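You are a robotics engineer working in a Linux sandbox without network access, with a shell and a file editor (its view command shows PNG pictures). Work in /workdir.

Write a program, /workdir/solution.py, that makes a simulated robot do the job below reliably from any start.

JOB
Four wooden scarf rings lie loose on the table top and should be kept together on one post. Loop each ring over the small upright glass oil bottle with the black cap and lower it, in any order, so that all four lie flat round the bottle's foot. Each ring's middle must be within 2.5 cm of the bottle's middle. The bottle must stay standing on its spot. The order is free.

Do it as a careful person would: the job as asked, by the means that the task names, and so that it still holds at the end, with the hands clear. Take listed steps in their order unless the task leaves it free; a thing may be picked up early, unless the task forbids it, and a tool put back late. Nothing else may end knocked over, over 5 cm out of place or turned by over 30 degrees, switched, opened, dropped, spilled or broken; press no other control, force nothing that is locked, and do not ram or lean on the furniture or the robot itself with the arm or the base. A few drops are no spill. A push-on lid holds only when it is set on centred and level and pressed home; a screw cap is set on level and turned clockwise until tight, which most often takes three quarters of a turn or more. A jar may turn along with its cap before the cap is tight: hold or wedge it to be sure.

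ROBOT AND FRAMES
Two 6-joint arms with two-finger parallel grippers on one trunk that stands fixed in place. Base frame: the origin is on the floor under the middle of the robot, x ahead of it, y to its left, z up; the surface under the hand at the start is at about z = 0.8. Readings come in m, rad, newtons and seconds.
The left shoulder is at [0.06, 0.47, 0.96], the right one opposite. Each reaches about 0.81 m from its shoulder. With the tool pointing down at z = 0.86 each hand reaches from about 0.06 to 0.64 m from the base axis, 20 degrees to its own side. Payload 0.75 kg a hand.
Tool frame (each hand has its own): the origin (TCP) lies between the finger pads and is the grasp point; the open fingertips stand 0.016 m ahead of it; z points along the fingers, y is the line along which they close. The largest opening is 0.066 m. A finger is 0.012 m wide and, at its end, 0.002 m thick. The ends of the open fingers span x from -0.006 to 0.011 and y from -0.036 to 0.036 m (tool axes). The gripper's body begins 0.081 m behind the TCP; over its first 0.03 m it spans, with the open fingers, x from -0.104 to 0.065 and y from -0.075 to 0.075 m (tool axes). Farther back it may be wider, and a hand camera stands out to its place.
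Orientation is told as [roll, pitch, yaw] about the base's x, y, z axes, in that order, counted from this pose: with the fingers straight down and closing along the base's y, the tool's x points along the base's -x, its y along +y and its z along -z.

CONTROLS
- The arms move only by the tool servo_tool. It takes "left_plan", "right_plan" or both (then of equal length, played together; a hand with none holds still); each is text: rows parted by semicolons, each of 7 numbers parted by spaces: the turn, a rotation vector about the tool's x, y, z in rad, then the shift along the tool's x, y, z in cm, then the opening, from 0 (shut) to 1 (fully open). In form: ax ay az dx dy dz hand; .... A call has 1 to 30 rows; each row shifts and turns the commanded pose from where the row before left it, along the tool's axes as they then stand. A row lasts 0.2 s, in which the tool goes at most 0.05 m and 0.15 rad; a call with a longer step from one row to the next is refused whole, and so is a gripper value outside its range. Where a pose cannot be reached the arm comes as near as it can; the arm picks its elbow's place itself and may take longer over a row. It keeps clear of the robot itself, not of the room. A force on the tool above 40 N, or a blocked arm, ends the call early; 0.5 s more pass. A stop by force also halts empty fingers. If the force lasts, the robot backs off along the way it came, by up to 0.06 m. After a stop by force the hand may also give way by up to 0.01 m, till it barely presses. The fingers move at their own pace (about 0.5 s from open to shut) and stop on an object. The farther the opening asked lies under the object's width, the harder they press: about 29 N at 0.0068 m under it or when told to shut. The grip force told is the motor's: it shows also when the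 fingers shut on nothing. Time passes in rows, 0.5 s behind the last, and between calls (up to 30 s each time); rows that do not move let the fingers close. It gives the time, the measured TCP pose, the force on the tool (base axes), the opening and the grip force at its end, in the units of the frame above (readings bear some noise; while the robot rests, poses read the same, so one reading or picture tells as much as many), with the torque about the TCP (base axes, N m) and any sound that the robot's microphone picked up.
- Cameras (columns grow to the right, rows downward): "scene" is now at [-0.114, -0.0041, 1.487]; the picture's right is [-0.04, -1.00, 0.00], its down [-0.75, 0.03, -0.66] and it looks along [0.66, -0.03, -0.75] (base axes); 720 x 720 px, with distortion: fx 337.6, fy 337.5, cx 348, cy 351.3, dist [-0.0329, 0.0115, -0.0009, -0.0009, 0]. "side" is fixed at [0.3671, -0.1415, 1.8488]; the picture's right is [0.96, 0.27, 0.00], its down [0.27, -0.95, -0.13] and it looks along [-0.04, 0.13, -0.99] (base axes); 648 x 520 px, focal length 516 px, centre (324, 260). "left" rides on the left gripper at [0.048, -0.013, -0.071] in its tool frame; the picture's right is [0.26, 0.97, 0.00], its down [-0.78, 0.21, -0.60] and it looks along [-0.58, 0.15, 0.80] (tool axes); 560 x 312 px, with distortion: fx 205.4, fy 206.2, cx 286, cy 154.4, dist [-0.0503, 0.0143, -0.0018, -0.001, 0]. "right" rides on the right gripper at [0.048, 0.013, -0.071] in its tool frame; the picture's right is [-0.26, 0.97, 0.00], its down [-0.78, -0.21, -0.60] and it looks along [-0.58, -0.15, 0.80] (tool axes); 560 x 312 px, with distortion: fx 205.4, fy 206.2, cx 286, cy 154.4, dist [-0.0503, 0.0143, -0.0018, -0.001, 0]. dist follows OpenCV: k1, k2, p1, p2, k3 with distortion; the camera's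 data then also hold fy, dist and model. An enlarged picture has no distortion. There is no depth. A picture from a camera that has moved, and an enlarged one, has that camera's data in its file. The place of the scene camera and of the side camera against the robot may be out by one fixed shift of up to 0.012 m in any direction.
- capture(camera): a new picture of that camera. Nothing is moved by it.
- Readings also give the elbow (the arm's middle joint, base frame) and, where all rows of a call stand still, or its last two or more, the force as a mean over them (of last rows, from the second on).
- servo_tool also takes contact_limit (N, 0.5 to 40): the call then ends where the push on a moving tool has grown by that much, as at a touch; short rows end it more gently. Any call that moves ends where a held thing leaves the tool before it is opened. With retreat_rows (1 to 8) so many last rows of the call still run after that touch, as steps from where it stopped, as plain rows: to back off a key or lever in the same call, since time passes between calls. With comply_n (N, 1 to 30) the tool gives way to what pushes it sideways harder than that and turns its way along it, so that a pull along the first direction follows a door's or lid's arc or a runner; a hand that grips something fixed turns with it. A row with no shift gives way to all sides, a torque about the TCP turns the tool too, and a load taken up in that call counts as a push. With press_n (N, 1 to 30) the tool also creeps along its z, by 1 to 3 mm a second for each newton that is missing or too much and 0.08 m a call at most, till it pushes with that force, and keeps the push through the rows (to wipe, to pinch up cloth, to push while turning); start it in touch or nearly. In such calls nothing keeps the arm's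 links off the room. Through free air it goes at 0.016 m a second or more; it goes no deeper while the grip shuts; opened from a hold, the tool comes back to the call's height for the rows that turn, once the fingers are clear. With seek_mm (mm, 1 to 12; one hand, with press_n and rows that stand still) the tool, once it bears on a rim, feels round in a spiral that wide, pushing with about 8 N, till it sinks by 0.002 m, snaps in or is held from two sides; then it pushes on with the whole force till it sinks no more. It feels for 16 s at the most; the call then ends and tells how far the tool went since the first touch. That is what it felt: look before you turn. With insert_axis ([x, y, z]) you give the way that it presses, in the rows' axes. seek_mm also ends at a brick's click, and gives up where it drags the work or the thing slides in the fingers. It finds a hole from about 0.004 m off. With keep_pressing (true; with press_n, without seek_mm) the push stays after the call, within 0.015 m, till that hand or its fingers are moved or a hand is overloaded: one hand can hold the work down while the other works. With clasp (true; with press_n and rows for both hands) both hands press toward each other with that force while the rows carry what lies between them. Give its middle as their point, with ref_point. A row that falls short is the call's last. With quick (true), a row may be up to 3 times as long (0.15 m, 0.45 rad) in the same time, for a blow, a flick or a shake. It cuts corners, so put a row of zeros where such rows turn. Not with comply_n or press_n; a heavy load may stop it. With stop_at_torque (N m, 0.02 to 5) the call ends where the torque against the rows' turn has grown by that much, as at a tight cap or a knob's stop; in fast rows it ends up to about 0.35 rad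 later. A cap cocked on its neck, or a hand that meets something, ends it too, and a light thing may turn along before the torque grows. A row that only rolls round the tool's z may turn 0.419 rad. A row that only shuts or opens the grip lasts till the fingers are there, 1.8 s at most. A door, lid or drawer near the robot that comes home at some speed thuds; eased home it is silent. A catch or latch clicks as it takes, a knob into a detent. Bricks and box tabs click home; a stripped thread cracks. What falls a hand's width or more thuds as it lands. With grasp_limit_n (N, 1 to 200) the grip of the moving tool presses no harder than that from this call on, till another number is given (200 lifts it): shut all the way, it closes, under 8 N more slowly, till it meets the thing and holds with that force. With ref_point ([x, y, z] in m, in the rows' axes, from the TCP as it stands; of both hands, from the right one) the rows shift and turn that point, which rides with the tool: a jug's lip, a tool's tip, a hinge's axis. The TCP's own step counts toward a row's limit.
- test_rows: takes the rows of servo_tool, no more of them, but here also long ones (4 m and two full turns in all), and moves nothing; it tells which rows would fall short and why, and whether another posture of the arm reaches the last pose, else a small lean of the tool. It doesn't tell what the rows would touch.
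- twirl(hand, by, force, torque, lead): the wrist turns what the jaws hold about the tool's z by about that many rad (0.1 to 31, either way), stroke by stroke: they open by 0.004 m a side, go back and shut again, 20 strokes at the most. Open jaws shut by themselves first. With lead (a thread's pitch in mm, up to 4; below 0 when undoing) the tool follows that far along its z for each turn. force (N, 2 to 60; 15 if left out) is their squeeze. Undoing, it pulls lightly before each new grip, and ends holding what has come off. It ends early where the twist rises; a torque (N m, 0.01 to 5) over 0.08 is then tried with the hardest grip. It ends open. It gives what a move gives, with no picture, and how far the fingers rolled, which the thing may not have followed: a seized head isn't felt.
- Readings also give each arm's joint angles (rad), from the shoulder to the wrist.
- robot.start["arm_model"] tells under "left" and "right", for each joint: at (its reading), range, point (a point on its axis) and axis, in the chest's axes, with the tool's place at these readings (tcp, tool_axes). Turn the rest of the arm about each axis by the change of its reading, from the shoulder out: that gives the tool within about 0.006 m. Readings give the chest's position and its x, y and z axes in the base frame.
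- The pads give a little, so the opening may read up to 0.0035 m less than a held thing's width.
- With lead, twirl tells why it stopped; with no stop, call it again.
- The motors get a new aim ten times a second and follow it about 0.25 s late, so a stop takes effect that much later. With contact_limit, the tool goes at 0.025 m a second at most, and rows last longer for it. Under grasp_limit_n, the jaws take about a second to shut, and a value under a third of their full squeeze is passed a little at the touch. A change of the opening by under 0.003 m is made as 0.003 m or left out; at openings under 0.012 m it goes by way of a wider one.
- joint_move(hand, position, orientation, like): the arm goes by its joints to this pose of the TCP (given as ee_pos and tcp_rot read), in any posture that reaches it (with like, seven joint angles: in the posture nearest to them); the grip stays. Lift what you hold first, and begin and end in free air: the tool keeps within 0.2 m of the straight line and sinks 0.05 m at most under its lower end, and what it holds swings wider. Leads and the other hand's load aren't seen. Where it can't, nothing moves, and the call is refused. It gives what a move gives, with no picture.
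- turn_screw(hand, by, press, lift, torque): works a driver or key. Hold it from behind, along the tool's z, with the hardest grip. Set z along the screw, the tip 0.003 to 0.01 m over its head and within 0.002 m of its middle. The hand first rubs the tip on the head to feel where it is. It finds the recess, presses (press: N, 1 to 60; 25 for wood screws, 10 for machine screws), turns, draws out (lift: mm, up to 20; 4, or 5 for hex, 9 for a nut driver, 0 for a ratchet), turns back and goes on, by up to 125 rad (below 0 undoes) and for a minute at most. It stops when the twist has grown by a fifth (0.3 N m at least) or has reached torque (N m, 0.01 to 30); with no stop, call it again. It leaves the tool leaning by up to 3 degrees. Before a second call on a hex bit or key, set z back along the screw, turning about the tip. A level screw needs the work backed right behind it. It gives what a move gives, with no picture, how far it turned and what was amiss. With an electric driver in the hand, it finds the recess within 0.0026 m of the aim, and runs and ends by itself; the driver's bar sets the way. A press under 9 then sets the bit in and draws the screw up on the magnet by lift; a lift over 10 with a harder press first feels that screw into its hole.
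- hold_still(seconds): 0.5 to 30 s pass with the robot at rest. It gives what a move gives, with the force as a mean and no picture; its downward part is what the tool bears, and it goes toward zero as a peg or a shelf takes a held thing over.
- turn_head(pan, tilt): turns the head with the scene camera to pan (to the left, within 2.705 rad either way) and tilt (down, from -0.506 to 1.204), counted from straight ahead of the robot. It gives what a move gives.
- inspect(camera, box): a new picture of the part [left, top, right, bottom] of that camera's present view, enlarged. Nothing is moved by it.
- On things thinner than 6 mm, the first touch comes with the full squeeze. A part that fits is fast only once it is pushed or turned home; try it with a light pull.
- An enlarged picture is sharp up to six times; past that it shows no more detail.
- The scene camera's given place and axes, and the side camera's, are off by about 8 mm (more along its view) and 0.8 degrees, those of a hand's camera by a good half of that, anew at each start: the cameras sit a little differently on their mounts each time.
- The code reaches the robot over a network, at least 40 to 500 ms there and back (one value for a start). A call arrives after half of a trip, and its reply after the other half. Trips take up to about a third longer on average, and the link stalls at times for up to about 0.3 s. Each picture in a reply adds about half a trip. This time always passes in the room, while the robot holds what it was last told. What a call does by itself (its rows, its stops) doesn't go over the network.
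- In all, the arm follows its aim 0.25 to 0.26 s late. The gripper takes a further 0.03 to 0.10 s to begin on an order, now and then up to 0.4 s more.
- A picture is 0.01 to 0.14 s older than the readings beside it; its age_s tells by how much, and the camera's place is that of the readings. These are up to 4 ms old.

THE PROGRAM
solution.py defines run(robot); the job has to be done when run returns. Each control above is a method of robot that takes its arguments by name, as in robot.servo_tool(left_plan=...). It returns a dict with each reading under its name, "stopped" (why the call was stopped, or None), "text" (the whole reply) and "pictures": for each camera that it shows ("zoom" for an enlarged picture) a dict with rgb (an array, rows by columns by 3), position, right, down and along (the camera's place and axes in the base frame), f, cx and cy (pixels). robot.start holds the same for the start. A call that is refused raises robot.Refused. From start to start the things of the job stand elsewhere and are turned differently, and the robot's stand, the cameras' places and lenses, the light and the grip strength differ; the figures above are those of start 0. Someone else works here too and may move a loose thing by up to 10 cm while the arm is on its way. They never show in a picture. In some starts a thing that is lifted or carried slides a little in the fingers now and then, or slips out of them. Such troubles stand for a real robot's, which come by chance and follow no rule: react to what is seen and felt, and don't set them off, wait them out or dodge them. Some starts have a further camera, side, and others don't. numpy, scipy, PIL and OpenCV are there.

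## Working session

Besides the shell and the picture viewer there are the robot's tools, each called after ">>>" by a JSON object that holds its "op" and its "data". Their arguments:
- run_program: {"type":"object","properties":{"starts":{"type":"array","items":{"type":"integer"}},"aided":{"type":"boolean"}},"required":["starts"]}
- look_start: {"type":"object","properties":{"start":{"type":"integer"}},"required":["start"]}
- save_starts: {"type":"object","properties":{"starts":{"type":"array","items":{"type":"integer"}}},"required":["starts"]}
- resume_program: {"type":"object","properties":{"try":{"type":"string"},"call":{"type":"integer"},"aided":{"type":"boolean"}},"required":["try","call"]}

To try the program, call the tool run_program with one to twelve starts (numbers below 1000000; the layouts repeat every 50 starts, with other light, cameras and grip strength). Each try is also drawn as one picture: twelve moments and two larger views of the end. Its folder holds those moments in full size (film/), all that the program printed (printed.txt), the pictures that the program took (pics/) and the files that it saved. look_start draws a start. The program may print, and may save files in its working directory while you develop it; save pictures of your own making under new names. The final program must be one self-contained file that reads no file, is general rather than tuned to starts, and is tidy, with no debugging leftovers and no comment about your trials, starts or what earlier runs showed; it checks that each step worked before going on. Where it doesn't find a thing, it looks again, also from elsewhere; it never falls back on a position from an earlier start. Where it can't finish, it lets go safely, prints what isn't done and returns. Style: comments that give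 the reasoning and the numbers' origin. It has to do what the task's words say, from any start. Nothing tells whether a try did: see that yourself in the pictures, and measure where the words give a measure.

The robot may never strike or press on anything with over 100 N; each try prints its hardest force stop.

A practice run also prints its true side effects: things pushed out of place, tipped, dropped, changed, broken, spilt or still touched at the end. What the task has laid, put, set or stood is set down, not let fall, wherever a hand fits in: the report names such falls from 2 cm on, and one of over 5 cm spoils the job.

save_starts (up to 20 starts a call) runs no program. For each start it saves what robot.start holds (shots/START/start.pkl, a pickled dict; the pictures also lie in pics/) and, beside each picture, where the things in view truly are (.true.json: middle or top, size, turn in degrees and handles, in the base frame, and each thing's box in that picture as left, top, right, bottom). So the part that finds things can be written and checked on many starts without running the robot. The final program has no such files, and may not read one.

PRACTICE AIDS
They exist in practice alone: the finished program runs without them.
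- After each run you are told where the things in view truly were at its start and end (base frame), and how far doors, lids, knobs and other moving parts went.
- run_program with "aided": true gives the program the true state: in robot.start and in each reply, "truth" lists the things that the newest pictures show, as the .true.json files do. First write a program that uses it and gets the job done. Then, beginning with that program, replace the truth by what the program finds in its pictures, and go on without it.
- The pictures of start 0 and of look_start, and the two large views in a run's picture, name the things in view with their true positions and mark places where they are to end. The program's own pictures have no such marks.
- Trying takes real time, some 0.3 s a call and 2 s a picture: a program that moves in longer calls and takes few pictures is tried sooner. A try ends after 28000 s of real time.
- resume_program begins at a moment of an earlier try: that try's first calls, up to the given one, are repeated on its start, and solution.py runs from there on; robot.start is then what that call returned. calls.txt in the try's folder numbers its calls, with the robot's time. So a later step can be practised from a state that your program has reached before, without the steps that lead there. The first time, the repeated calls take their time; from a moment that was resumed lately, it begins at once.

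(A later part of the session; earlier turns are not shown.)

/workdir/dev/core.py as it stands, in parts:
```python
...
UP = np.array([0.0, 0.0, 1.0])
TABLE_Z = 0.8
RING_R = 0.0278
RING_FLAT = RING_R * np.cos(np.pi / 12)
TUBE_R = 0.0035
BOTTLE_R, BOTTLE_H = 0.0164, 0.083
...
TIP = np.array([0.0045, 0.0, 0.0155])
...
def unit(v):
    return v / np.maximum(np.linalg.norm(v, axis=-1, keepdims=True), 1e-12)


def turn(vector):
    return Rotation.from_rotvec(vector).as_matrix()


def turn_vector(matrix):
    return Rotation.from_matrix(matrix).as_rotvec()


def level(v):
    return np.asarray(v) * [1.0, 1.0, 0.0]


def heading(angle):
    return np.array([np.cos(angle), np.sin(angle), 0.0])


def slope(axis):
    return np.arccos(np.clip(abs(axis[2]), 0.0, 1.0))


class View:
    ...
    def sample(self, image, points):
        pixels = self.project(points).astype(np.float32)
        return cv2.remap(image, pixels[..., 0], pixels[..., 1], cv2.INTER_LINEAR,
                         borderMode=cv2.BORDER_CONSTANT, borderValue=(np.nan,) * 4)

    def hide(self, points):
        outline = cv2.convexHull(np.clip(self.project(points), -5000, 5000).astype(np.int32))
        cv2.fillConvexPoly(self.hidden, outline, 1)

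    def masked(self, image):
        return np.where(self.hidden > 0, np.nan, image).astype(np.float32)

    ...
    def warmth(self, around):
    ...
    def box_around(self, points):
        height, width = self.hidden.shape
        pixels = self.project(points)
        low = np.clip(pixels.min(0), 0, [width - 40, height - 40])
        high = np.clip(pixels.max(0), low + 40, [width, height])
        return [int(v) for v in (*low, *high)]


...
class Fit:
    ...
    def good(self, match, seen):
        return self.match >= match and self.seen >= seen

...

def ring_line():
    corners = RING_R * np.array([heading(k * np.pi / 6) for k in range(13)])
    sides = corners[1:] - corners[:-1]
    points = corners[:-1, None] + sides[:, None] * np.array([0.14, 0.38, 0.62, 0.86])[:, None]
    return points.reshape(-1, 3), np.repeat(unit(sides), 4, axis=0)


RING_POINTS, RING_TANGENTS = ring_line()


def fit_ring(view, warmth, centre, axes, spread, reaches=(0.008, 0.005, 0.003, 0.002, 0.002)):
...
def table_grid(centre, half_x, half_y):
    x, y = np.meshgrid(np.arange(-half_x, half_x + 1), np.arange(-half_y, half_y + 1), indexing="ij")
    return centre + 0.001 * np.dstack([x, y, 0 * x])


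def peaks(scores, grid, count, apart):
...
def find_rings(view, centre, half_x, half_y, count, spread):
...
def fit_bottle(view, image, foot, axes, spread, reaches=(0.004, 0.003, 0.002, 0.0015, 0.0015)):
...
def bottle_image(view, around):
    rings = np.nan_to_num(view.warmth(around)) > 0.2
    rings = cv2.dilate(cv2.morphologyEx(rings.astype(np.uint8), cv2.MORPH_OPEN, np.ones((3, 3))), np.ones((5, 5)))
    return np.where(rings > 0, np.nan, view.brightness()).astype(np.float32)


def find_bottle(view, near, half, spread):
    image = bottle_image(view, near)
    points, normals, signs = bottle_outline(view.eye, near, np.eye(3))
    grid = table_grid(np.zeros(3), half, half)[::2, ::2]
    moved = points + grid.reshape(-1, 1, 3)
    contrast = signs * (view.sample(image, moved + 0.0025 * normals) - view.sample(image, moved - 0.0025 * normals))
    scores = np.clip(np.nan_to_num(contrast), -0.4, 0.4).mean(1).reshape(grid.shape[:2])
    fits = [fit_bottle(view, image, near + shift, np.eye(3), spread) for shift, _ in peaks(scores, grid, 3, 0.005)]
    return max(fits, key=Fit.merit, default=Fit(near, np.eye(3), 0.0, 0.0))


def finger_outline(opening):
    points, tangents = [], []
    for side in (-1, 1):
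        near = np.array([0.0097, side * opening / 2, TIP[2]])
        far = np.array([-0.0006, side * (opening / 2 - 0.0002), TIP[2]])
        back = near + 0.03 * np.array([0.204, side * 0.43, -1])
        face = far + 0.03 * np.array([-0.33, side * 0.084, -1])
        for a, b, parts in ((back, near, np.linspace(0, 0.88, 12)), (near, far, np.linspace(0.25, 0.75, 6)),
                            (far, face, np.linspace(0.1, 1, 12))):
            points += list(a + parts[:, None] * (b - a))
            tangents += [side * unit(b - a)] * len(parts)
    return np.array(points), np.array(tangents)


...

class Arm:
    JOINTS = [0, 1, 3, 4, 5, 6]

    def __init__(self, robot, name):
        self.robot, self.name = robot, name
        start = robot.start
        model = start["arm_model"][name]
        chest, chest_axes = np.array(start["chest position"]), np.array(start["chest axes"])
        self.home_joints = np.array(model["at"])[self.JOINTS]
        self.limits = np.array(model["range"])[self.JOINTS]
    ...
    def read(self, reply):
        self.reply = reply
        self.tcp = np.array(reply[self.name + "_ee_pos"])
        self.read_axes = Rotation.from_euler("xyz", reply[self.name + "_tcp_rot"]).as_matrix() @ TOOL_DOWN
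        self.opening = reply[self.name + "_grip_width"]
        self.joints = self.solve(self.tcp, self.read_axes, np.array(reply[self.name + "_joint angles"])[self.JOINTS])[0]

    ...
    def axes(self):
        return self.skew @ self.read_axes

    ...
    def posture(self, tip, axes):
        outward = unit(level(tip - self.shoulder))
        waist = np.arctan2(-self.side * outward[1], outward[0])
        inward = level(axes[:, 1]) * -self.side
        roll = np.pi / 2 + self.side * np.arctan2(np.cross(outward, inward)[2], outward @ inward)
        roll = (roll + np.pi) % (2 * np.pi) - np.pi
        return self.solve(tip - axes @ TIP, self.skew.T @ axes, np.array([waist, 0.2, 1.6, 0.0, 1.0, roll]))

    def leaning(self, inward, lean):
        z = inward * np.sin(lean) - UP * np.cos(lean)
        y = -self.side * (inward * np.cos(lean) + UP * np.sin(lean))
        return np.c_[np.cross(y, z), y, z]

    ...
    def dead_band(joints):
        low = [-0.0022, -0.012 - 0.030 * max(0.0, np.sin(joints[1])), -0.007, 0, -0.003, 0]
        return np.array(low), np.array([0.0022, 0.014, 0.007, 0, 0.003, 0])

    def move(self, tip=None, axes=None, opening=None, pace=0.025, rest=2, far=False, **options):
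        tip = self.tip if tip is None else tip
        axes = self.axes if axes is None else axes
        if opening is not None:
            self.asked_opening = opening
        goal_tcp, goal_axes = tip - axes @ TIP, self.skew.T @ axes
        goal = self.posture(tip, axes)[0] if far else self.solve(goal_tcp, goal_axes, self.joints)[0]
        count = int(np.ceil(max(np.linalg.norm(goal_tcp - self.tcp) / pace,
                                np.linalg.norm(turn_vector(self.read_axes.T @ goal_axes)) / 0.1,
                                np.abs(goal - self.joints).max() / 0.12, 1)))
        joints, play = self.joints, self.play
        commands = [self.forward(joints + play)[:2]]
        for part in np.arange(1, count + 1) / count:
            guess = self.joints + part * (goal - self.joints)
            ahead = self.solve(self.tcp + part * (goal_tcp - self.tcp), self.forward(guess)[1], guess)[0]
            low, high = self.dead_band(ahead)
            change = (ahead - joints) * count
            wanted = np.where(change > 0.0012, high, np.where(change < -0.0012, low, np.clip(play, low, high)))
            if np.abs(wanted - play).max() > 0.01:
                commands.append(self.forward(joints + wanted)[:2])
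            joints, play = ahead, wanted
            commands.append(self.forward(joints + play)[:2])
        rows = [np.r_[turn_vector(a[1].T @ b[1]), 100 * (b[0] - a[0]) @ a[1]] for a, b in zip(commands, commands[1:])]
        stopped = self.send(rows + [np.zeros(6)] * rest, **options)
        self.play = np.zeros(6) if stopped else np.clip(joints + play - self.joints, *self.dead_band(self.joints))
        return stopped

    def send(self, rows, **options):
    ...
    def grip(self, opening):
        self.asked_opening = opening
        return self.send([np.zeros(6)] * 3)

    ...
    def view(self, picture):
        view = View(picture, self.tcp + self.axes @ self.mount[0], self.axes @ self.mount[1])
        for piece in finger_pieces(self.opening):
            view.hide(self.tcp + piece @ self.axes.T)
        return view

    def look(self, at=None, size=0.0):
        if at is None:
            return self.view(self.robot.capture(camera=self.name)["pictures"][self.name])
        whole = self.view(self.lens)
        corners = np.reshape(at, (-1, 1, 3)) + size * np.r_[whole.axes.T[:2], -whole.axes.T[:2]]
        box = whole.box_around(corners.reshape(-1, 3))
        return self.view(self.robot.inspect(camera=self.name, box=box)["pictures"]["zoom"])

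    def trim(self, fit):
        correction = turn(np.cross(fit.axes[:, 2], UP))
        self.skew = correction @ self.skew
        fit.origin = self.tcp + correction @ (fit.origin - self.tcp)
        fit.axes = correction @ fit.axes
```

View /workdir/dev/m1.png

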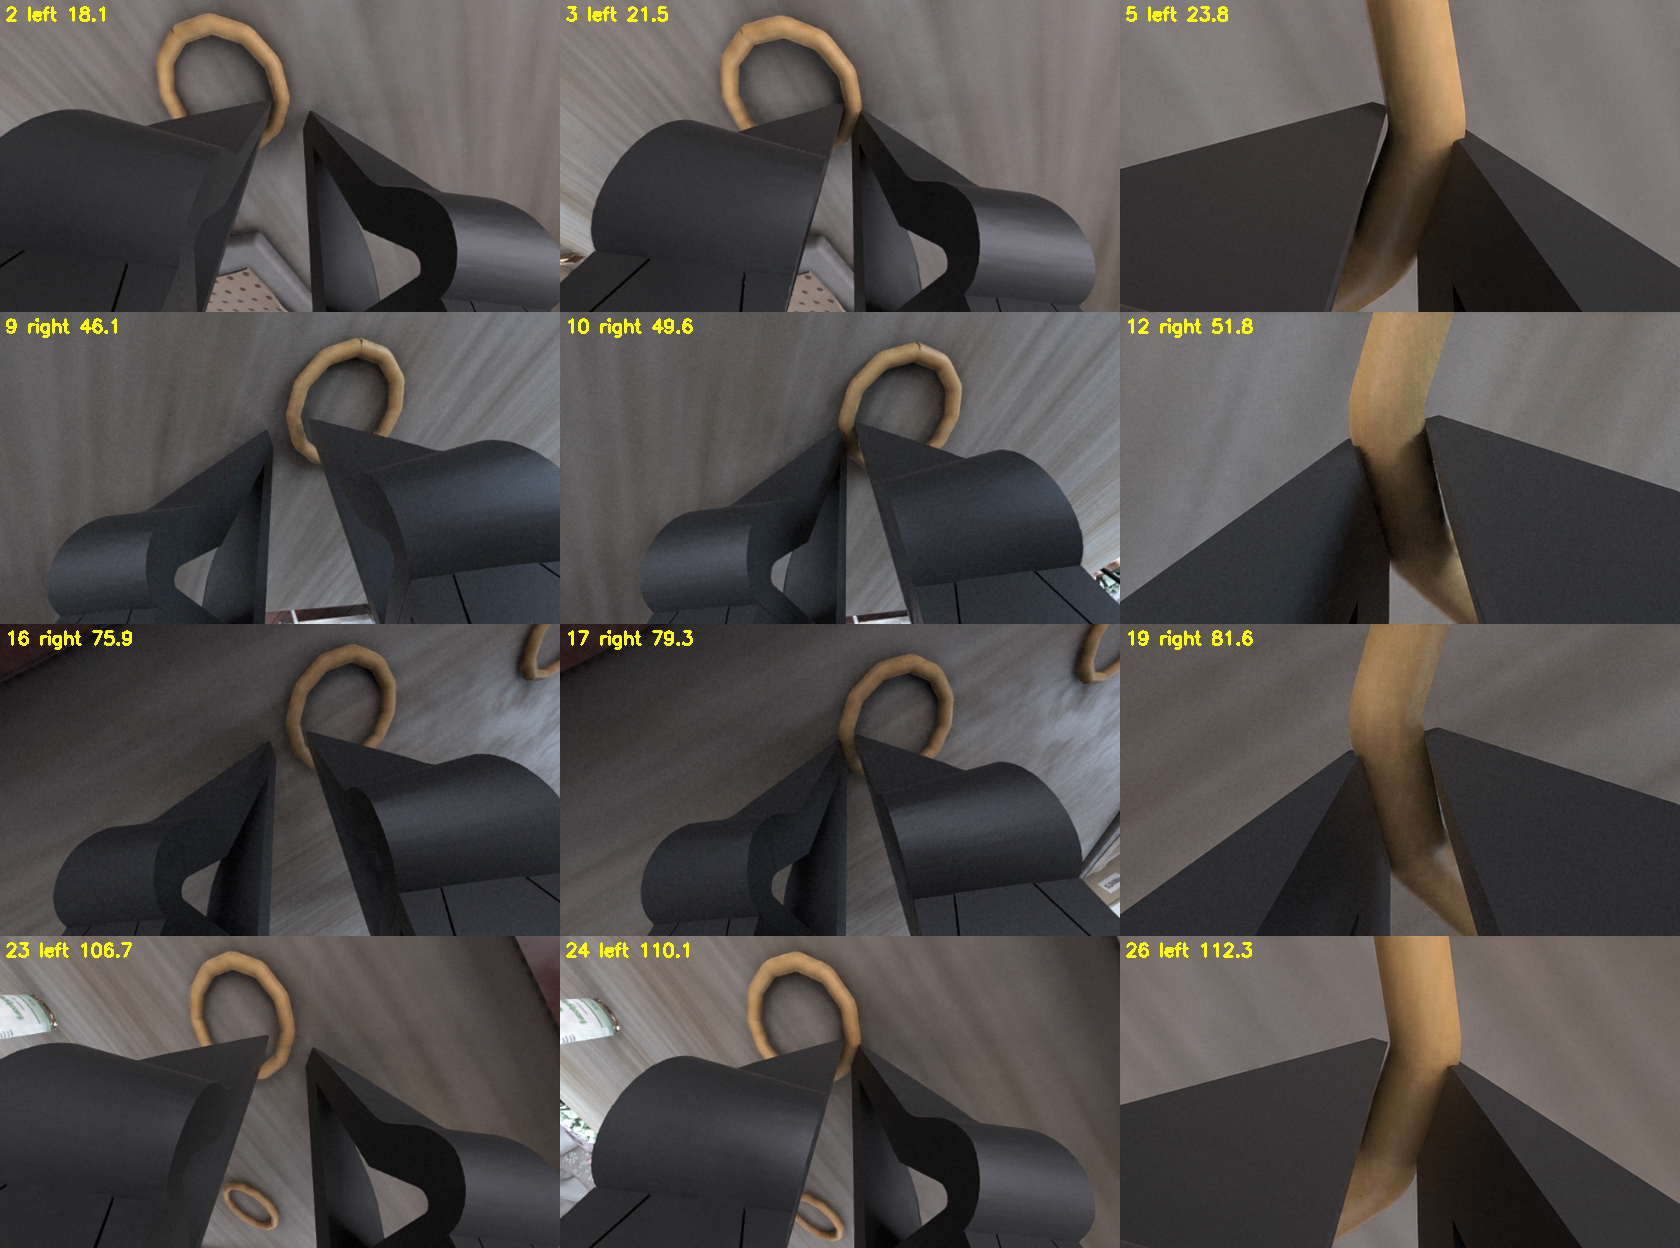

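```bash
cd /workdir && python3 - <<'EOF'
import re
s=open('dev/core.py').read()
old=s[s.index('def find_bottle('):s.index('def finger_outline(')]
new='''def find_bottle(view, near, half_x, half_y, spread):
    image = bottle_image(view, near)
    feet = table_grid(near, half_x, half_y)[::2, ::2]
    front = unit(level(view.eye - feet))
    side = np.cross(UP, front)

    def shade(height, spots):
        values = np.array([view.sample(image, feet + height * UP + a * front + b * side) for a, b in spots])
        return np.nansum(values, 0) / np.where(np.isfinite(values).any(0), np.isfinite(values).sum(0), np.nan)

    cap = shade(0.075, [(0, -0.007), (0, 0.007), (0.007, 0), (-0.007, 0)])
    beside_cap = shade(0.075, [(0, -0.019), (0, 0.019), (-0.025, 0)])
    label = shade(0.033, BOTTLE_R * np.array([heading(a)[:2] for a in (-0.9, -0.3, 0.3, 0.9)]))
    beside_label = shade(0.033, [(0.005, -0.023), (0.005, 0.023)])
    scores = np.sqrt(np.maximum(beside_cap - cap, 0) * np.maximum(label - beside_label, 0))
    fits = [fit_bottle(view, image, foot, np.eye(3), spread, (0.006, 0.004, 0.003, 0.002, 0.0015, 0.0015))
            for foot, _ in peaks(scores, feet, 4, 0.006)]
    return max(fits, key=Fit.merit, default=Fit(near, np.eye(3), 0.0, 0.0))


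'''
s=s.replace(old,new)
s=s.replace('''        self.play = np.zeros(6) if stopped else np.clip(joints + play - self.joints, *self.dead_band(self.joints))
''','''        sliding = (self.joints - start) * play > 0.0015 * np.abs(play)
        self.play = np.where(sliding, play, np.clip(joints + play - self.joints, *self.dead_band(self.joints)))
        if stopped:
            self.play = np.zeros(6)
''')
s=s.replace("        joints, play = self.joints, self.play\n","        start = joints = self.joints\n        play = self.play\n")
s=s.replace('''        rows = [np.r_[turn_vector(a[1].T @ b[1]), 100 * (b[0] - a[0]) @ a[1]] for a, b in zip(commands, commands[1:])]
''','''        rows = [row for pair in zip(commands, commands[1:]) for row in rows_between(*pair)]
''')
s=s.replace('''class Arm:
''','''def rows_between(first, second):
    spin, shift = turn_vector(first[1].T @ second[1]), (second[0] - first[0]) @ first[1]
    count = int(max(np.linalg.norm(spin) / 0.145, np.linalg.norm(shift) / 0.048)) + 1
    return [np.r_[spin, 100 * shift @ turn(spin * k / count)] / count for k in range(count)]


class Arm:
''')
open('dev/core.py','w').write(s)
EOF
cat > dev/t5.py <<'EOF'
import pickle,sys,numpy as np,time,json
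sys.path.insert(0,'dev'); from core import *
np.set_printoptions(precision=2,suppress=True,linewidth=200)
class Rb: pass
for run in ('runs/005_start0','runs/005_start2'):
    D=pickle.load(open(run+'/log.pkl','rb')); rb=Rb(); rb.start=D['start']; arms={h:Arm(rb,h) for h in ('left','right')}
    B=np.array([t['centre'] for t in rb.start['truth'] if 'bottle' in t['name']][0]);B[2]=0.8
    for l in D['log']:
        if l['kind']!='pic' or l['tag'] not in('overB','rand'): continue
        a=arms[l['h']]; a.read(l['r'])
        if np.linalg.norm((a.tip-B)[:2])>0.08: continue
        v=a.view(l['pic']); t=time.time(); f=find_bottle(v,B,40,40,[.01]*3+[.01,.01,.001])
        g=fit_bottle(v,bottle_image(v,B),f.origin,f.axes,[.01]*3+[.1,.1,.001],(.002,.0015,.0015))
        print(l['h'],'%.2f %.2f'%(f.match,f.seen),(f.origin-B)*1000,'%.1f'%np.degrees(slope(f.axes[:,2])),'| %.2f'%g.match,(g.origin-B)*1000,'%.1f'%np.degrees(slope(g.axes[:,2])),'%.2f'%(time.time()-t))
print(arms['left'].limits, arms['left'].pivots, arms['left'].home_tcp)
for i in range(40):
    S=pickle.load(open(f'shots/{i}/start.pkl','rb')); T=json.load(open(f'shots/{i}/pics/000_scene.true.json'))['things']
    v=View(S['pictures']['scene']); t=time.time()
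    B=[np.r_[t_['centre'][:2],0.8] for t_ in T if 'bottle' in t_['name']]
    f=find_bottle(v,np.array([0.45,0,0.8]),250,400,[.02,.02,.001,.001,.001,.001]); t1=time.time()-t
    R=find_rings(v,np.array([0.43,0,0.8035]),300,520,8,[.01,.01,.001,.01,.01,.2])
    TR=[np.array(t_['centre']) for t_ in T if 'ring' in t_['name']]
    print(i,'%.2f %.2f'%(f.match,f.seen),(f.origin-B[0])*1000 if B else None,'%.1f %.1f'%(t1,time.time()-t-t1),len(TR),' '.join('%d:%.2f'%(1000*min(np.linalg.norm(r.origin-x) for x in TR),r.match) for r in R))
EOF
python3 dev/t5.py
```

```text
left 0.68 1.00 [ 4.42  0.68 -7.1 ] 2.2 | 0.76 [ 4.72  1.92 -6.67] 3.4 0.04
left 0.67 1.00 [ 5.51  1.66 -7.94] 2.4 | 0.76 [ 5.72  2.88 -7.27] 3.5 0.04
left 0.63 1.00 [ 4.91  1.98 -8.21] 2.2 | 0.73 [ 5.4   3.42 -7.99] 3.6 0.04
left 0.69 1.00 [ 1.74  1.79 -6.82] 2.1 | 0.78 [ 2.67  3.59 -6.77] 3.8 0.04
left 0.56 1.00 [ 6.36  2.9  -8.57] 2.1 | 0.66 [ 6.86  4.54 -8.19] 3.7 0.04
left 0.68 1.00 [ 4.46  0.48 -3.57] 2.3 | 0.87 [ 5.48  2.08 -5.07] 4.5 0.04
right 0.57 0.97 [ 0.26 -0.91  0.05] 1.3 | 0.80 [-1.9   1.02 -1.67] 4.3 0.04
right 0.50 0.74 [-5.23 -1.27 10.61] 1.4 | 0.77 [-3.63 -0.27  2.34] 4.2 0.04
right 0.52 0.59 [-6.84 -2.8  11.85] 1.1 | 0.80 [-3.94 -1.56  2.6 ] 4.0 0.04
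right 0.50 0.81 [-1.38 -0.68 -2.16] 0.8 | 0.70 [-4.02  1.22 -4.  ] 4.3 0.04
right 0.60 1.00 [-0.41 -0.5  -0.37] 1.3 | 0.79 [-2.55  1.26 -2.24] 4.1 0.04
left 0.69 1.00 [-0.59 -4.2   0.76] 1.2 | 0.76 [-1.67 -5.61  0.59] 2.8 0.04
left 0.68 1.00 [-1.12 -4.49  0.33] 1.1 | 0.74 [-2.23 -5.8  -0.01] 2.7 0.04
left 0.65 1.00 [-0.34 -4.17  0.16] 1.1 | 0.72 [-1.4  -5.52  0.46] 2.6 0.04
left 0.65 1.00 [-0.34 -4.68  0.78] 1.3 | 0.70 [-1.3  -5.41  2.52] 2.4 0.04
left 0.62 1.00 [-0.57 -4.18 -1.38] 0.9 | 0.67 [-1.55 -5.74 -1.66] 2.5 0.04
right 0.73 0.97 [ 3.03 -3.34 -5.63] 1.5 | 0.75 [ 3.1  -4.02 -5.36] 2.1 0.04
right 0.72 0.80 [ 3.93 -2.12 -5.79] 1.3 | 0.77 [ 3.87 -2.98 -5.3 ] 2.1 0.04
right 0.70 0.74 [ 3.28 -1.52 -4.11] 1.1 | 0.76 [ 3.49 -2.24 -4.92] 2.0 0.04
right 0.63 0.82 [ 5.25 -3.34 -7.93] 1.0 | 0.68 [ 5.46 -4.59 -7.83] 2.3 0.04
right 0.75 1.00 [ 2.74 -3.44 -5.48] 1.3 | 0.78 [ 2.73 -4.15 -4.94] 2.0 0.04
right 0.67 0.93 [ 2.8  -1.19 -3.52] 1.1 | 0.71 [ 3.3  -1.81 -4.57] 2.2 0.04
[[-3.05  3.05]
 [-1.82  1.22]
 [ 0.03  3.11]
 [-3.05  3.05]
 [-1.83  2.2 ]
 [-3.05  3.05]] [[0.06 0.47 0.91]
 [0.06 0.47 0.96]
 [0.13 0.41 1.25]
 [0.28 0.29 1.26]
 [0.36 0.22 1.27]
 [0.36 0.22 1.16]] [0.35 0.22 1.07]
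0 0.22 1.00 [ 15.13 -14.78  -0.03] 0.1 0.3 4 17:0.92 16:0.89 20:0.88 20:0.86 46:0.10 53:0.09 39:0.10 188:0.00
1 0.16 1.00 [214.36 196.58   0.01] 0.1 0.3 4 16:0.83 10:0.89 14:0.84 9:0.72 353:0.02 56:0.09 39:0.10 51:0.10
2 0.08 1.00 [132.39 315.33  -0.01] 0.1 0.3 4 16:0.95 15:0.91 16:0.92 14:0.82 415:0.00 392:0.00 395:0.00 64:0.10
3 0.09 1.00 [  41.41 -203.62    0.03] 0.1 0.3 4 5:0.87 4:0.91 4:0.85 7:0.83 404:0.00 366:0.00 445:0.13 371:0.00
4 0.26 1.00 [ 7.31  5.57 -0.11] 0.1 0.3 4 6:0.88 7:0.89 4:0.89 9:0.76 46:0.15 48:0.12 271:0.00 54:0.10
5 0.17 1.00 [ 29.78 -22.51  -0.06] 0.1 0.3 4 26:0.73 31:0.77 29:0.71 43:0.01 338:0.00 182:0.00 415:0.00 266:0.00
6 0.30 1.00 [-6.63 17.58 -0.04] 0.1 0.3 4 17:0.89 17:0.87 19:0.85 21:0.80 293:0.00 61:0.10 327:0.00 229:0.00
7 0.22 1.00 [21.37 -0.69 -0.02] 0.1 0.3 4 17:0.78 16:0.82 20:0.84 18:0.76 479:0.00 504:0.00 403:0.00 458:0.00
8 0.25 1.00 [10.6  19.37 -0.13] 0.1 0.3 4 25:0.84 17:0.85 21:0.77 18:0.74 307:0.08 271:0.00
9 0.29 1.00 [ 0.97 -0.3  -0.37] 0.1 0.3 4 3:0.88 3:0.90 6:0.88 4:0.70 384:0.02 367:0.00 363:0.00 404:0.00
10 0.50 1.00 [  7.87 -12.64   0.01] 0.1 0.3 4 14:0.92 14:0.90 14:0.89 15:0.87 427:0.02 350:0.00 483:0.13 484:0.10
11 0.12 1.00 [ 79.36 300.72  -0.06] 0.1 0.3 4 12:0.85 4:0.79 7:0.85 9:0.40 396:0.00 385:0.00 329:0.00 431:0.00
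12 0.29 1.00 [ 8.66  4.82 -0.19] 0.1 0.3 4 9:0.87 7:0.85 6:0.88 9:0.52 47:0.11 50:0.11 63:0.12 49:0.12
13 0.18 1.00 [132.87 -98.26   0.03] 0.1 0.3 4 5:0.87 9:0.80 7:0.82 6:0.67 291:0.00 369:0.00 258:0.00 314:0.00
14 0.21 1.00 [-3.71 15.83 -0.01] 0.1 0.3 4 19:0.91 18:0.92 18:0.83 17:0.81 327:0.00 303:0.00 284:0.00 260:0.10
15 0.37 1.00 [-13.3   -6.63  -0.07] 0.1 0.3 4 18:0.94 16:0.92 19:0.88 14:0.87 447:0.00 429:0.00 70:0.10 200:0.02
16 0.21 1.00 [10.94  6.49 -0.  ] 0.1 0.3 4 16:0.85 9:0.84 9:0.72 18:0.74 331:0.00 286:0.00 265:0.00 259:0.00
17 0.17 1.00 [ 5.42 -3.63  0.02] 0.1 0.3 4 9:0.76 7:0.56 10:0.51 3:0.57 47:0.09 61:0.10 127:0.05 51:0.08
18 0.30 1.00 [23.96  3.46 -0.09] 0.1 0.3 4 18:0.76 15:0.84 24:0.78 24:0.80 433:0.00 400:0.00 420:0.04 390:0.00
19 0.34 0.81 [  83.1  -244.92   -0.02] 0.1 0.3 4 11:0.80 7:0.74 8:0.70 16:0.74 262:0.00 301:0.00 264:0.00 60:0.10
20 0.20 1.00 [ 2.7  -1.72 -0.09] 0.1 0.3 4 1:0.88 3:0.83 8:0.88 1:0.82 361:0.00 374:0.12 321:0.00
21 0.14 1.00 [ 95.34 396.93  -0.05] 0.1 0.3 4 10:0.80 12:0.73 12:0.38 15:0.22
22 0.23 1.00 [-4.51 -8.11 -0.05] 0.1 0.3 4 10:0.88 6:0.92 7:0.86 10:0.84 433:0.00 60:0.08 376:0.00 51:0.10
23 0.25 1.00 [ 3.73 -1.   -0.09] 0.1 0.3 4 3:0.77 7:0.76 4:0.73 5:0.71 403:0.00 330:0.00 468:0.00 439:0.00
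24 0.19 1.00 [-6.85 -1.59 -0.02] 0.1 0.3 4 7:0.85 9:0.77 7:0.80 6:0.79 395:0.00 300:0.00 421:0.00 345:0.00
25 0.16 1.00 [-15.64   3.37   0.02] 0.1 0.3 4 13:0.83 14:0.79 15:0.64 16:0.52 221:0.00 272:0.00 191:0.00 186:0.00
26 0.32 1.00 [ -1.33 -10.43  -0.22] 0.1 0.3 4 11:0.91 11:0.94 12:0.88 11:0.85 305:0.00 331:0.00 302:0.00 304:0.00
27 0.35 1.00 [4.79 0.71 0.05] 0.1 0.3 4 4:0.92 2:0.85 2:0.85 7:0.85 310:0.00 357:0.00 284:0.00 60:0.10
28 0.27 1.00 [22.31 -9.73 -0.02] 0.1 0.3 4 19:0.75 14:0.76 17:0.86 32:0.47 50:0.09 44:0.08 37:0.09
29 0.19 1.00 [-5.54  5.57 -0.08] 0.1 0.3 4 9:0.92 11:0.92 7:0.85 11:0.79 337:0.00 324:0.00 289:0.00 177:0.08
30 0.17 1.00 [ 9.4  -3.04 -0.03] 0.1 0.3 4 11:0.90 9:0.92 6:0.87 8:0.82 470:0.00 409:0.00 335:0.00 444:0.00
31 0.14 1.00 [ 173.99 -262.31    0.  ] 0.1 0.3 4 15:0.91 18:0.92 13:0.89 12:0.88 286:0.00 405:0.02 346:0.00 380:0.00
32 0.31 1.00 [ -1.18 -13.55  -0.06] 0.1 0.3 4 15:0.72 13:0.68 15:0.50 13:0.78 327:0.06 354:0.02 429:0.03 309:0.02
33 0.07 0.86 [ 15.22 202.89   0.02] 0.1 0.3 4 11:0.77 17:0.86 13:0.83 18:0.84 265:0.00 230:0.00 223:0.00 225:0.00
34 0.20 1.00 [ 41.79 325.66  -0.07] 0.1 0.3 4 8:0.76 10:0.66 13:0.68 11:0.67 445:0.00 412:0.00 366:0.02 477:0.09
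35 0.36 1.00 [11.21 -4.36 -0.08] 0.1 0.3 4 13:0.81 13:0.86 11:0.83 12:0.74 346:0.19 225:0.00 278:0.02 345:0.21
36 0.35 1.00 [ 3.77  2.   -0.16] 0.1 0.3 4 1:0.89 3:0.88 2:0.88 1:0.89 368:0.00 307:0.00 262:0.02 403:0.00
37 0.13 1.00 [143.4  327.8   -0.01] 0.1 0.3 4 17:0.88 14:0.89 16:0.78 20:0.82 322:0.00 266:0.00 214:0.00 355:0.00
38 0.14 1.00 [-6.02  4.27 -0.09] 0.1 0.3 4 9:0.85 10:0.87 8:0.85 5:0.71 63:0.10
39 0.16 1.00 [ 125.04 -118.8    -0.  ] 0.1 0.3 4 13:0.36 12:0.28 7:0.39 9:0.28 263:0.00 336:0.00 356:0.00 214:0.00
```

```bash
cd /workdir && python3 - <<'EOF'
s=open('dev/core.py').read()
old=s[s.index('def find_bottle('):s.index('def finger_outline(')]
new='''def bottle_spots(view, near, half_x, half_y):
    blue = view.masked(np.log(cv2.GaussianBlur(view.rgb[..., 2], (0, 0), 0.8) + 8))
    feet = table_grid(near, half_x, half_y)[::2, ::2]
    front = unit(level(view.eye - feet))
    side = np.cross(UP, front)

    def shade(height, spots):
        values = np.array([view.sample(blue, feet + height * UP + a * front + b * side) for a, b in spots])
        return np.nansum(values, 0) / np.where(np.isfinite(values).any(0), np.isfinite(values).sum(0), np.nan)

    cap = shade(0.075, [(0, -0.007), (0, 0.007), (0.007, 0), (-0.007, 0)])
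    beside_cap = shade(0.075, [(0, -0.019), (0, 0.019), (-0.025, 0)])
    label = shade(0.033, BOTTLE_R * np.array([heading(a)[:2] for a in (-0.9, -0.3, 0.3, 0.9)]))
    beside_label = shade(0.033, [(0.005, -0.023), (0.005, 0.023)])
    scores = np.sqrt(np.maximum(beside_cap - cap, 0) * np.maximum(label - beside_label, 0))
    return [foot for foot, _ in peaks(scores, feet, 4, 0.006)]


def find_bottle(view, near, half, spread):
    image = bottle_image(view, near)
    fits = [fit_bottle(view, image, foot, np.eye(3), spread, (0.006, 0.004, 0.003, 0.002, 0.0015, 0.0015))
            for foot in [near] + bottle_spots(view, near, half, half)]
    return max(fits, key=Fit.merit)


'''
s=s.replace(old,new)
s=s.replace('''    def masked(self, image):''','''    def hide_ring(self, centre, axes):
        blob = (TUBE_R + 0.001) * np.array([heading(k * np.pi / 4) for k in range(8)]) @ self.axes.T
        corners = centre + RING_CORNERS @ axes.T
        for a, b in zip(corners, corners[1:]):
            self.hide(np.r_[a + blob, b + blob])

    def masked(self, image):''')
s=s.replace('''def ring_line():
    corners = RING_R * np.array([heading(k * np.pi / 6) for k in range(13)])
    sides = corners[1:] - corners[:-1]
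    points = corners[:-1, None] + sides[:, None] * np.array([0.14, 0.38, 0.62, 0.86])[:, None]
    return points.reshape(-1, 3), np.repeat(unit(sides), 4, axis=0)


RING_POINTS, RING_TANGENTS = ring_line()
''','''RING_CORNERS = RING_R * np.array([heading(k * np.pi / 6) for k in range(13)])
RING_SIDES = np.diff(RING_CORNERS, axis=0)
RING_POINTS = np.concatenate([RING_CORNERS[:-1] + part * RING_SIDES for part in (0.14, 0.38, 0.62, 0.86)])
RING_TANGENTS = np.tile(unit(RING_SIDES), (4, 1))
RING_FLATS = unit(RING_CORNERS[:-1] + 0.5 * RING_SIDES)
''')
open('dev/core.py','w').write(s)
EOF
cat > dev/job.py <<'EOF'


RINGS = 4
PICK_LEAN = np.radians(15)
PLACE_LEANS = np.radians([24, 28, 32])
PICK_OPENING, RELEASE_OPENING = 0.018, 0.012
CARRY_Z = TABLE_Z + BOTTLE_H + 0.035
AREA = (np.array([0.45, 0.0, TABLE_Z]), 300, 540)


def hand_clearance(tip, axes, foot):
    points = (foot + np.outer([0.02, 0.045, 0.07], UP) - tip) @ axes + TIP
    boxes = [((-0.104, -0.075, -0.25), (0.075, 0.075, -0.06)), ((-0.028, -0.04, -0.06), (0.032, 0.04, -0.03)),
             ((-0.016, -0.028, -0.03), (0.02, 0.028, -0.005)), ((-0.008, -0.018, -0.005), (0.015, 0.018, TIP[2]))]
    return min(np.linalg.norm(points - np.clip(points, *box), axis=1).min() for box in boxes) - BOTTLE_R


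def comfort(arm, tips, axes):
    margins = []
    for tip in tips:
        joints, reached = arm.posture(tip, axes)
        if not reached:
            return -1.0
        margins += [joints[2] - 0.55, joints[4] - 0.1, *(joints - arm.limits[:, 0]), *(arm.limits[:, 1] - joints)]
    return min(margins)


def plan_pick(arm, centre, directions, foot):
    towards = unit(level(centre - arm.shoulder))
    options = []
    for inward in directions:
        axes, tube = arm.leaning(inward, PICK_LEAN), centre - RING_FLAT * inward
        ease = comfort(arm, [tube, level(tube) + CARRY_Z * UP], axes)
        room = min(hand_clearance(tube + rise * UP, axes, foot) for rise in (0, 0.02, 0.04, 0.06))
        if ease > 0 and room > 0.003:
            options.append((min(ease, 0.3) + 20 * min(room, 0.035) + 0.2 * inward @ towards, inward))
    return max(options, key=lambda option: option[0], default=(None, None))


def plan_place(arm, foot):
    towards = unit(level(foot - arm.shoulder))
    tube = foot - RING_FLAT * towards
    for lean in PLACE_LEANS:
        axes = arm.leaning(towards, lean)
        if comfort(arm, [tube, level(tube) + CARRY_Z * UP], axes) > 0:
            return axes
    return None


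def park(arm):
    spot = arm.shoulder + [0.32, 0.0, 0.07]
    arm.move(spot, arm.leaning(heading(0.0), PICK_LEAN), PICK_OPENING, pace=0.04, far=True)


class Scene:
    def __init__(self, robot):
        self.robot = robot
        self.foot = None

    def zoom(self, whole, at):
        box = whole.box_around(at + 0.08 * np.r_[whole.axes.T[:2], -whole.axes.T[:2]])
        return View(self.robot.inspect(camera="scene", box=box)["pictures"]["zoom"])

    def survey(self):
        whole = View(self.robot.capture(camera="scene")["pictures"]["scene"])
        known = [] if self.foot is None else [self.foot]
        self.foot = None
        for spot in known + bottle_spots(whole, *AREA):
            fit = find_bottle(self.zoom(whole, spot + 0.04 * UP), spot, 30, [0.02, 0.02, 0.001, 0.01, 0.01, 0.001])
            print('  scene bottle', fit.origin.round(4), round(fit.match, 2), round(fit.seen, 2))
            if fit.good(0.4, 0.5):
                self.foot = fit.origin
                break
        rings = []
        spread = [0.01, 0.01, 0.001, 0.05, 0.05, 0.2]
        for ring in find_rings(whole, AREA[0] + TUBE_R * UP, *AREA[1:], 6, spread):
            if self.foot is not None and np.linalg.norm(level(ring.origin - self.foot)) < 0.035:
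                continue
            print('  scene ring', ring.origin.round(4), round(ring.match, 2), round(ring.seen, 2))
            if ring.good(0.2, 0.5):
                rings.append(ring)
        return rings


class Held:
    def __init__(self, arm, ring):
        self.arm = arm
        self.note(ring)

    def note(self, ring):
        self.offset, self.turned = (ring.origin - self.arm.tip) @ self.arm.axes, self.arm.axes.T @ ring.axes

    def pose(self):
        return self.arm.tip + self.arm.axes @ self.offset, self.arm.axes @ self.turned

    def check(self, view):
        if not 0.003 < self.arm.opening < 0.011:
            return False
        centre, axes = self.pose()
        fit = fit_ring(view, view.warmth(level(centre) + TABLE_Z * UP), centre, axes, [0.004] * 3 + [0.1] * 3)
        print('  held', self.arm.opening, (self.offset * 1000).round(1), ((fit.origin - centre) @ self.arm.axes * 1000).round(1),
              np.degrees(turn_vector(axes.T @ fit.axes)).round(1), round(fit.match, 2), round(fit.seen, 2))
        if not fit.good(0.6, 0.25):
            return False
        self.note(fit)
        view.hide_ring(fit.origin, fit.axes)
        return True


def pick(arm, centre, inward, foot):
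    arm.move(level(centre - RING_FLAT * inward) + CARRY_Z * UP, arm.leaning(inward, PICK_LEAN), PICK_OPENING, pace=0.04, far=True)
    rings = [r for r in find_rings(arm.look(), centre, 45, 45, 2, [0.02] * 3 + [0.08, 0.08, 0.2]) if r.good(0.6, 0.4)]
    if not rings:
        return None
    ring = min(rings, key=lambda r: np.linalg.norm(r.origin - centre))
    foot = foot + ring.origin - centre
    inward = plan_pick(arm, ring.origin, unit(level(RING_FLATS @ ring.axes.T)), foot)[1]
    if inward is None:
        return None
    for height in (0.06, 0.025, 0.009, 0.009, 0.009, None):
        flats = unit(level(RING_FLATS @ ring.axes.T))
        inward = flats[(flats @ inward).argmax()]
        axes, tube = arm.leaning(inward, PICK_LEAN), ring.origin - RING_FLAT * inward
        off = (tube - arm.tip) @ axes
        print('  ring', ring.origin.round(4), np.degrees(slope(ring.axes[:, 2])).round(1), round(ring.match, 2), round(ring.seen, 2), (off * 1000).round(1))
        if off[2] < 0.014 and np.hypot(*off[:2]) < 0.003:
            break
        if height is None:
            return None
        arm.move(tube - axes[:, 2] * min(height, 0.025) + UP * max(height - 0.025, 0), axes, pace=0.02)
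        view = arm.look()
        ring = fit_ring(view, view.warmth(ring.origin), ring.origin, ring.axes, [0.01] * 3 + [0.05, 0.05, 0.2])
        if not ring.good(0.6, 0.3):
            return None
        arm.trim(ring)
    arm.move(tube + axes[:, 2] * 0.003, axes, pace=0.004)
    arm.asked_opening = 0.0
    arm.send([np.r_[0, 0, 0, -0.15 * arm.axes[2]]] + [np.zeros(6)] * 4)
    held = Held(arm, ring)
    arm.move(level(arm.tip) + CARRY_Z * UP, pace=0.025)
    return held if held.check(arm.look()) else None


def place(arm, held, foot, below):
    axes = plan_place(arm, foot)
    arm.move(level(foot - axes @ held.offset) + CARRY_Z * UP, axes, pace=0.03, far=True)
    view = arm.look()
    if not held.check(view):
        return False
    bottle = find_bottle(view, foot, 45, [0.01] * 6)
    seat = (2 * below + 1) * TUBE_R + 0.002
    for height in (0.095, 0.068, 0.045, seat + 0.008, seat, None):
        spread = [0.01] * 3 + [0.1 if arm.tip[2] > TABLE_Z + 0.08 else 0.005] * 2 + [0.001]
        bottle = fit_bottle(view, bottle_image(view, bottle.origin), bottle.origin, np.eye(3), spread)
        print('  bottle', bottle.origin.round(4), np.degrees(slope(bottle.axes[:, 2])).round(1), round(bottle.match, 2), round(bottle.seen, 2))
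        arm.trim(bottle)
        print('  ring off', ((held.pose()[0] - bottle.origin) * 1000).round(1))
        if height is None:
            break
        arm.move(level(bottle.origin - axes @ held.offset) + (bottle.origin[2] + height - 0.003) * UP, axes, pace=0.01)
        view = arm.look()
        if not held.check(view):
            return False
    arm.grip(RELEASE_OPENING)
    arm.look()
    arm.move(arm.tip - 0.03 * arm.axes[:, 2], pace=0.01)
    arm.move(level(arm.tip) + CARRY_Z * UP)
    arm.look()
    return True


def run(robot):
    arms = [Arm(robot, name) for name in ("left", "right")]
    for arm in arms:
        park(arm)
    robot.turn_head(pan=0.0, tilt=0.85)
    scene = Scene(robot)
    for _ in range(7):
        rings = scene.survey()
        if not rings or scene.foot is None:
            break
        centre = rings[0].origin
        options = [(*plan_pick(arm, centre, RING_FLATS, scene.foot), arm) for arm in arms if plan_place(arm, scene.foot) is not None]
        options = [o for o in options if o[0] is not None]
        if not options:
            print('no arm')
            break
        _, inward, arm = max(options, key=lambda o: o[0])
        print('== ring', centre.round(3), arm.name)
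        held = pick(arm, centre, inward, scene.foot)
        if held:
            place(arm, held, scene.foot, RINGS - len(rings))
        arm.move(level(arm.tip) + CARRY_Z * UP)
        park(arm)
EOF
python3 - <<'EOF'
import pickle,sys,numpy as np
sys.path.insert(0,'/workdir/dev'); from core import *
np.set_printoptions(precision=3,suppress=True,linewidth=200)
class Rb: pass
rb=Rb(); rb.start=pickle.load(open('/workdir/shots/0/start.pkl','rb')); a=Arm(rb,'right')
for f in ([.525,.07],[.525,.02],[.475,.07],[.475,-.03],[.54,.09]):
  for lean in (24,28,32,36):
    foot=np.r_[f,0.8]; t=unit(level(foot-a.shoulder)); tube=foot-RING_FLAT*t
    print(f,lean,[ (a.posture(tube+h*UP,a.leaning(t,np.radians(lean)))) for h in (0.0,0.118)])
EOF
```

```text
[0.525, 0.07] 24 [(array([0.852, 1.168, 0.491, 0.004, 1.064, 1.561]), True), (array([0.852, 1.202, 0.035, 0.004, 1.486, 1.563]), False)]
[0.525, 0.07] 28 [(array([0.852, 1.066, 0.717, 0.006, 0.87 , 1.559]), True), (array([0.852, 1.033, 0.386, 0.005, 1.234, 1.561]), True)]
[0.525, 0.07] 32 [(array([0.852, 1.003, 0.867, 0.008, 0.713, 1.557]), True), (array([0.852, 0.897, 0.674, 0.006, 1.012, 1.56 ]), True)]
[0.525, 0.07] 36 [(array([0.852, 0.959, 0.985, 0.01 , 0.569, 1.555]), True), (array([0.852, 0.823, 0.841, 0.007, 0.849, 1.558]), True)]
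[0.525, 0.02] 24 [(array([0.803, 0.932, 0.959, 0.006, 0.831, 1.559]), True), (array([0.803, 0.827, 0.759, 0.005, 1.136, 1.561]), True)]
[0.525, 0.02] 28 [(array([0.803, 0.885, 1.074, 0.007, 0.693, 1.557]), True), (array([0.803, 0.755, 0.914, 0.006, 0.983, 1.559]), True)]
[0.525, 0.02] 32 [(array([0.803, 0.849, 1.173, 0.01 , 0.561, 1.554]), True), (array([0.803, 0.7  , 1.04 , 0.007, 0.843, 1.558]), True)]
[0.525, 0.02] 36 [(array([0.803, 0.822, 1.259, 0.014, 0.432, 1.55 ]), True), (array([0.803, 0.656, 1.148, 0.009, 0.709, 1.556]), True)]
[0.475, 0.07] 24 [(array([0.907, 0.957, 0.909, 0.005, 0.856, 1.559]), True), (array([0.907, 0.863, 0.692, 0.004, 1.168, 1.561]), True)]
[0.475, 0.07] 28 [(array([0.907, 0.908, 1.03 , 0.007, 0.715, 1.557]), True), (array([0.907, 0.784, 0.862, 0.006, 1.007, 1.56 ]), True)]
[0.475, 0.07] 32 [(array([0.907, 0.869, 1.133, 0.01 , 0.58 , 1.555]), True), (array([0.907, 0.724, 0.996, 0.007, 0.863, 1.558]), True)]
[0.475, 0.07] 36 [(array([0.907, 0.84 , 1.223, 0.013, 0.451, 1.551]), True), (array([0.907, 0.678, 1.108, 0.009, 0.727, 1.556]), True)]
[0.475, -0.03] 24 [(array([0.805, 0.683, 1.444, 0.008, 0.596, 1.555]), True), (array([0.805, 0.518, 1.311, 0.006, 0.894, 1.558]), True)]
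[0.475, -0.03] 28 [(array([0.805, 0.657, 1.52 , 0.012, 0.475, 1.551]), True), (array([0.805, 0.478, 1.4  , 0.008, 0.774, 1.556]), True)]
[0.475, -0.03] 32 [(array([0.805, 0.637, 1.591, 0.017, 0.355, 1.545]), True), (array([0.805, 0.444, 1.483, 0.01 , 0.656, 1.554]), True)]
[0.475, -0.03] 36 [(array([0.804, 0.622, 1.655, 0.029, 0.236, 1.534]), True), (array([0.804, 0.416, 1.56 , 0.013, 0.537, 1.55 ]), True)]
[0.54, 0.09] 24 [(array([0.855, 1.222, 0.134, 0.004, 1.24 , 1.562]), False), (array([0.855, 1.211, 0.035, 0.004, 1.476, 1.563]), False)]
[0.54, 0.09] 28 [(array([0.855, 1.222, 0.035, 0.004, 1.298, 1.562]), False), (array([0.855, 1.216, 0.035, 0.004, 1.402, 1.563]), False)]
[0.54, 0.09] 32 [(array([0.855, 1.168, 0.538, 0.006, 0.877, 1.559]), True), (array([0.855, 1.013, 0.46 , 0.005, 1.11 , 1.561]), False)]
[0.54, 0.09] 36 [(array([0.854, 1.086, 0.731, 0.008, 0.696, 1.557]), True), (array([0.854, 1.002, 0.5  , 0.006, 1.011, 1.56 ]), True)]
```

```bash
cd /workdir && cat > dev/build.sh <<'EOF'
cd /workdir && cat dev/core.py dev/job.py dev/rec.py > solution.py && python3 -c "import ast;ast.parse(open('solution.py').read())"
EOF
sh dev/build.sh
```

```text
(no output)
```

>>> {"op": "run_program", "data": {"starts": [0], "aided": true}}

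```text
start 0: the program ran to its end; ended at 161 s after 130 calls; force stops 0; side effects: scarf ring was dropped, not set down; picture: runs/008_start0/film.png
truly, at the start (base frame, m): wooden scarf ring middle [0.418, 0.232, 0.803], turned -87.0 degrees; sorting table top [0.805, 0.375, 0.8], turned -90.0 degrees; wooden scarf ring middle [0.487, -0.313, 0.803], turned 115.0 degrees; wooden scarf ring middle [0.27, -0.044, 0.803], turned 6.0 degrees; wooden scarf ring middle [0.295, 0.117, 0.803], turned -43.0 degrees; lid middle [0.475, -0.03, 0.874], turned -90.0 degrees; oil dropper bottle middle [0.475, -0.03, 0.84], turned -90.0 degrees
truly, at the end (base frame, m): wooden scarf ring middle [0.487, -0.016, 0.817], turned -91.0 degrees; sorting table top [0.805, 0.375, 0.8], turned -90.0 degrees; wooden scarf ring middle [0.488, -0.02, 0.824], turned 152.0 degrees; wooden scarf ring middle [0.487, -0.017, 0.81], turned 26.0 degrees; wooden scarf ring middle [0.485, -0.024, 0.803], turned -58.0 degrees; square scarf middle [0.717, 0.59, 0.814], its own corners [[0.471, 0.833, 0.814], [0.477, 0.352, 0.814], [0.962, 0.344, 0.815], [0.965, 0.838, 0.814]], 97% lying open; pressing mat middle [0.717, 0.59, 0.806], turned -90.0 degrees
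1.55] F [-17.5, -17.4, -3.6] w 0.0063 
  held 0.0063 [-0.6 25.3  4.7] [-0.  -0.1  1. ] [ 1.   2.  -0.9] 1.0 0.48
  bottle [ 0.4854 -0.0194  0.8071] 2.5 0.76 0.66
  ring off [ 10.7  -9.6 115.1]
    142.8 right to [ 0.4721 -0.0389  0.8988] err [ 2.7 -0.4  2.6] [-0.2 -0.3  0.3] q [0.78 0.61 1.22 0.08 0.9  1.54] F [3.2, 0.8, 5.4] w 0.0063 
  held 0.0063 [-0.6 25.1  5.7] [ 0.1 -0.1 -0.3] [0.2 0.1 0.1] 1.0 0.48
  bottle [ 0.4918 -0.0218  0.7976] 2.3 0.69 0.62
  ring off [ -3.3   0.1 109.1]
    145.0 right to [ 0.4783 -0.0393  0.8633] err [-0.3  0.8  0.6] [-0.2 -0.1 -0. ] q [0.76 0.68 1.22 0.13 0.86 1.51] F [-13.4, -12.4, 1.5] w 0.0063 
  held 0.0063 [-0.6 25.1  5.4] [ 0.1  0.  -0.1] [ 0.1  0.2 -0. ] 0.95 0.48
  bottle [ 0.4954 -0.0207  0.7978] 0.3 0.64 0.45
  ring off [ 0.9 -0.8 71.4]
    146.8 right to [ 0.4771 -0.0376  0.8399] err [1.  1.7 1.3] [ 0.4  0.  -0.1] q [0.76 0.71 1.23 0.14 0.81 1.5 ] F [4.8, 4.1, 6.2] w 0.0063 
  held 0.0063 [-0.4 25.1  5.3] [-0.1  0.1 -0. ] [-1.1  0.4 -0.3] 0.88 0.48
  bottle [ 0.4918 -0.0204  0.8032] 0.1 0.65 0.18
  ring off [ 4.6  1.7 43.5]
    148.4 right to [ 0.4735 -0.0377  0.8347] err [-0.5  0.4 -0. ] [ 0.3 -0.1  0.2] q [0.77 0.7  1.27 0.14 0.78 1.49] F [20.2, 17.7, -4.2] w 0.0063 
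  held 0.0063 [-0.5 25.2  5.3] [ 0.4  0.2 -1.1] [-0.2  1.8 -0.9] 0.85 0.48
  bottle [ 0.4912 -0.0218  0.8047] 0.0 0.95 0.14
  ring off [-0.5  2.  36.6]
    150.1 right to [ 0.4734 -0.0393  0.8282] err [-0.7 -2.9 -0.3] [-0.3  0.  -0.1] q [0.77 0.71 1.29 0.13 0.77 1.5 ] F [1.6, 2.6, 4.8] w 0.0063 
  held 0.0063 [-0.1 25.4  4.2] [-0.1 -0.  -0.2] [ 1.6 -1.9  1.8] 0.61 0.48
  bottle [ 0.4922 -0.0212  0.8031] 0.2 0.77 0.27
  ring off [-1.6 -3.7 31.3]
    153.7 right to [ 0.4642 -0.0505  0.8542] err [0.8 1.1 2. ] [ 0.3 -0.   0. ] q [0.77 0.63 1.33 0.13 0.8  1.5 ] F [17.7, 15.6, -4.4] w 0.0123 
    155.6 right to [ 0.4649 -0.0494  0.918 ] err [-1.4 -0.9 -0.9] [-0.1  0.3  0.1] q [0.76 0.56 1.24 0.12 0.97 1.53] F [-1.5, -2.3, -10.0] w 0.0123 
    157.0 right to [ 0.4635 -0.0504  0.918 ] err [0.9 0.8 2.1] [ 0.2 -0.2  0.1] q [0.76 0.56 1.23 0.12 0.97 1.53] F [-2.8, -2.5, -8.0] w 0.0123 
    160.8 right to [ 0.38 -0.47  1.03] err [-0.4  0.2 -1.7] [1.  0.5 0. ] q [-0.06 -0.25  1.9   0.07  1.33  1.51] F [1.1, 1.3, -10.2] w 0.0183 
  scene bottle [ 0.5018 -0.0316  0.8005] 0.85 0.74
  scene ring [0.5106 0.0201 0.8034] 0.1 1.0
  scene ring [ 0.4655 -0.0138  0.8034] 0.02 1.0
  scene ring [0.4966 0.0171 0.8035] 0.08 1.0
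  scene ring [ 0.472  -0.0665  0.8035] 0.08 1.0
```

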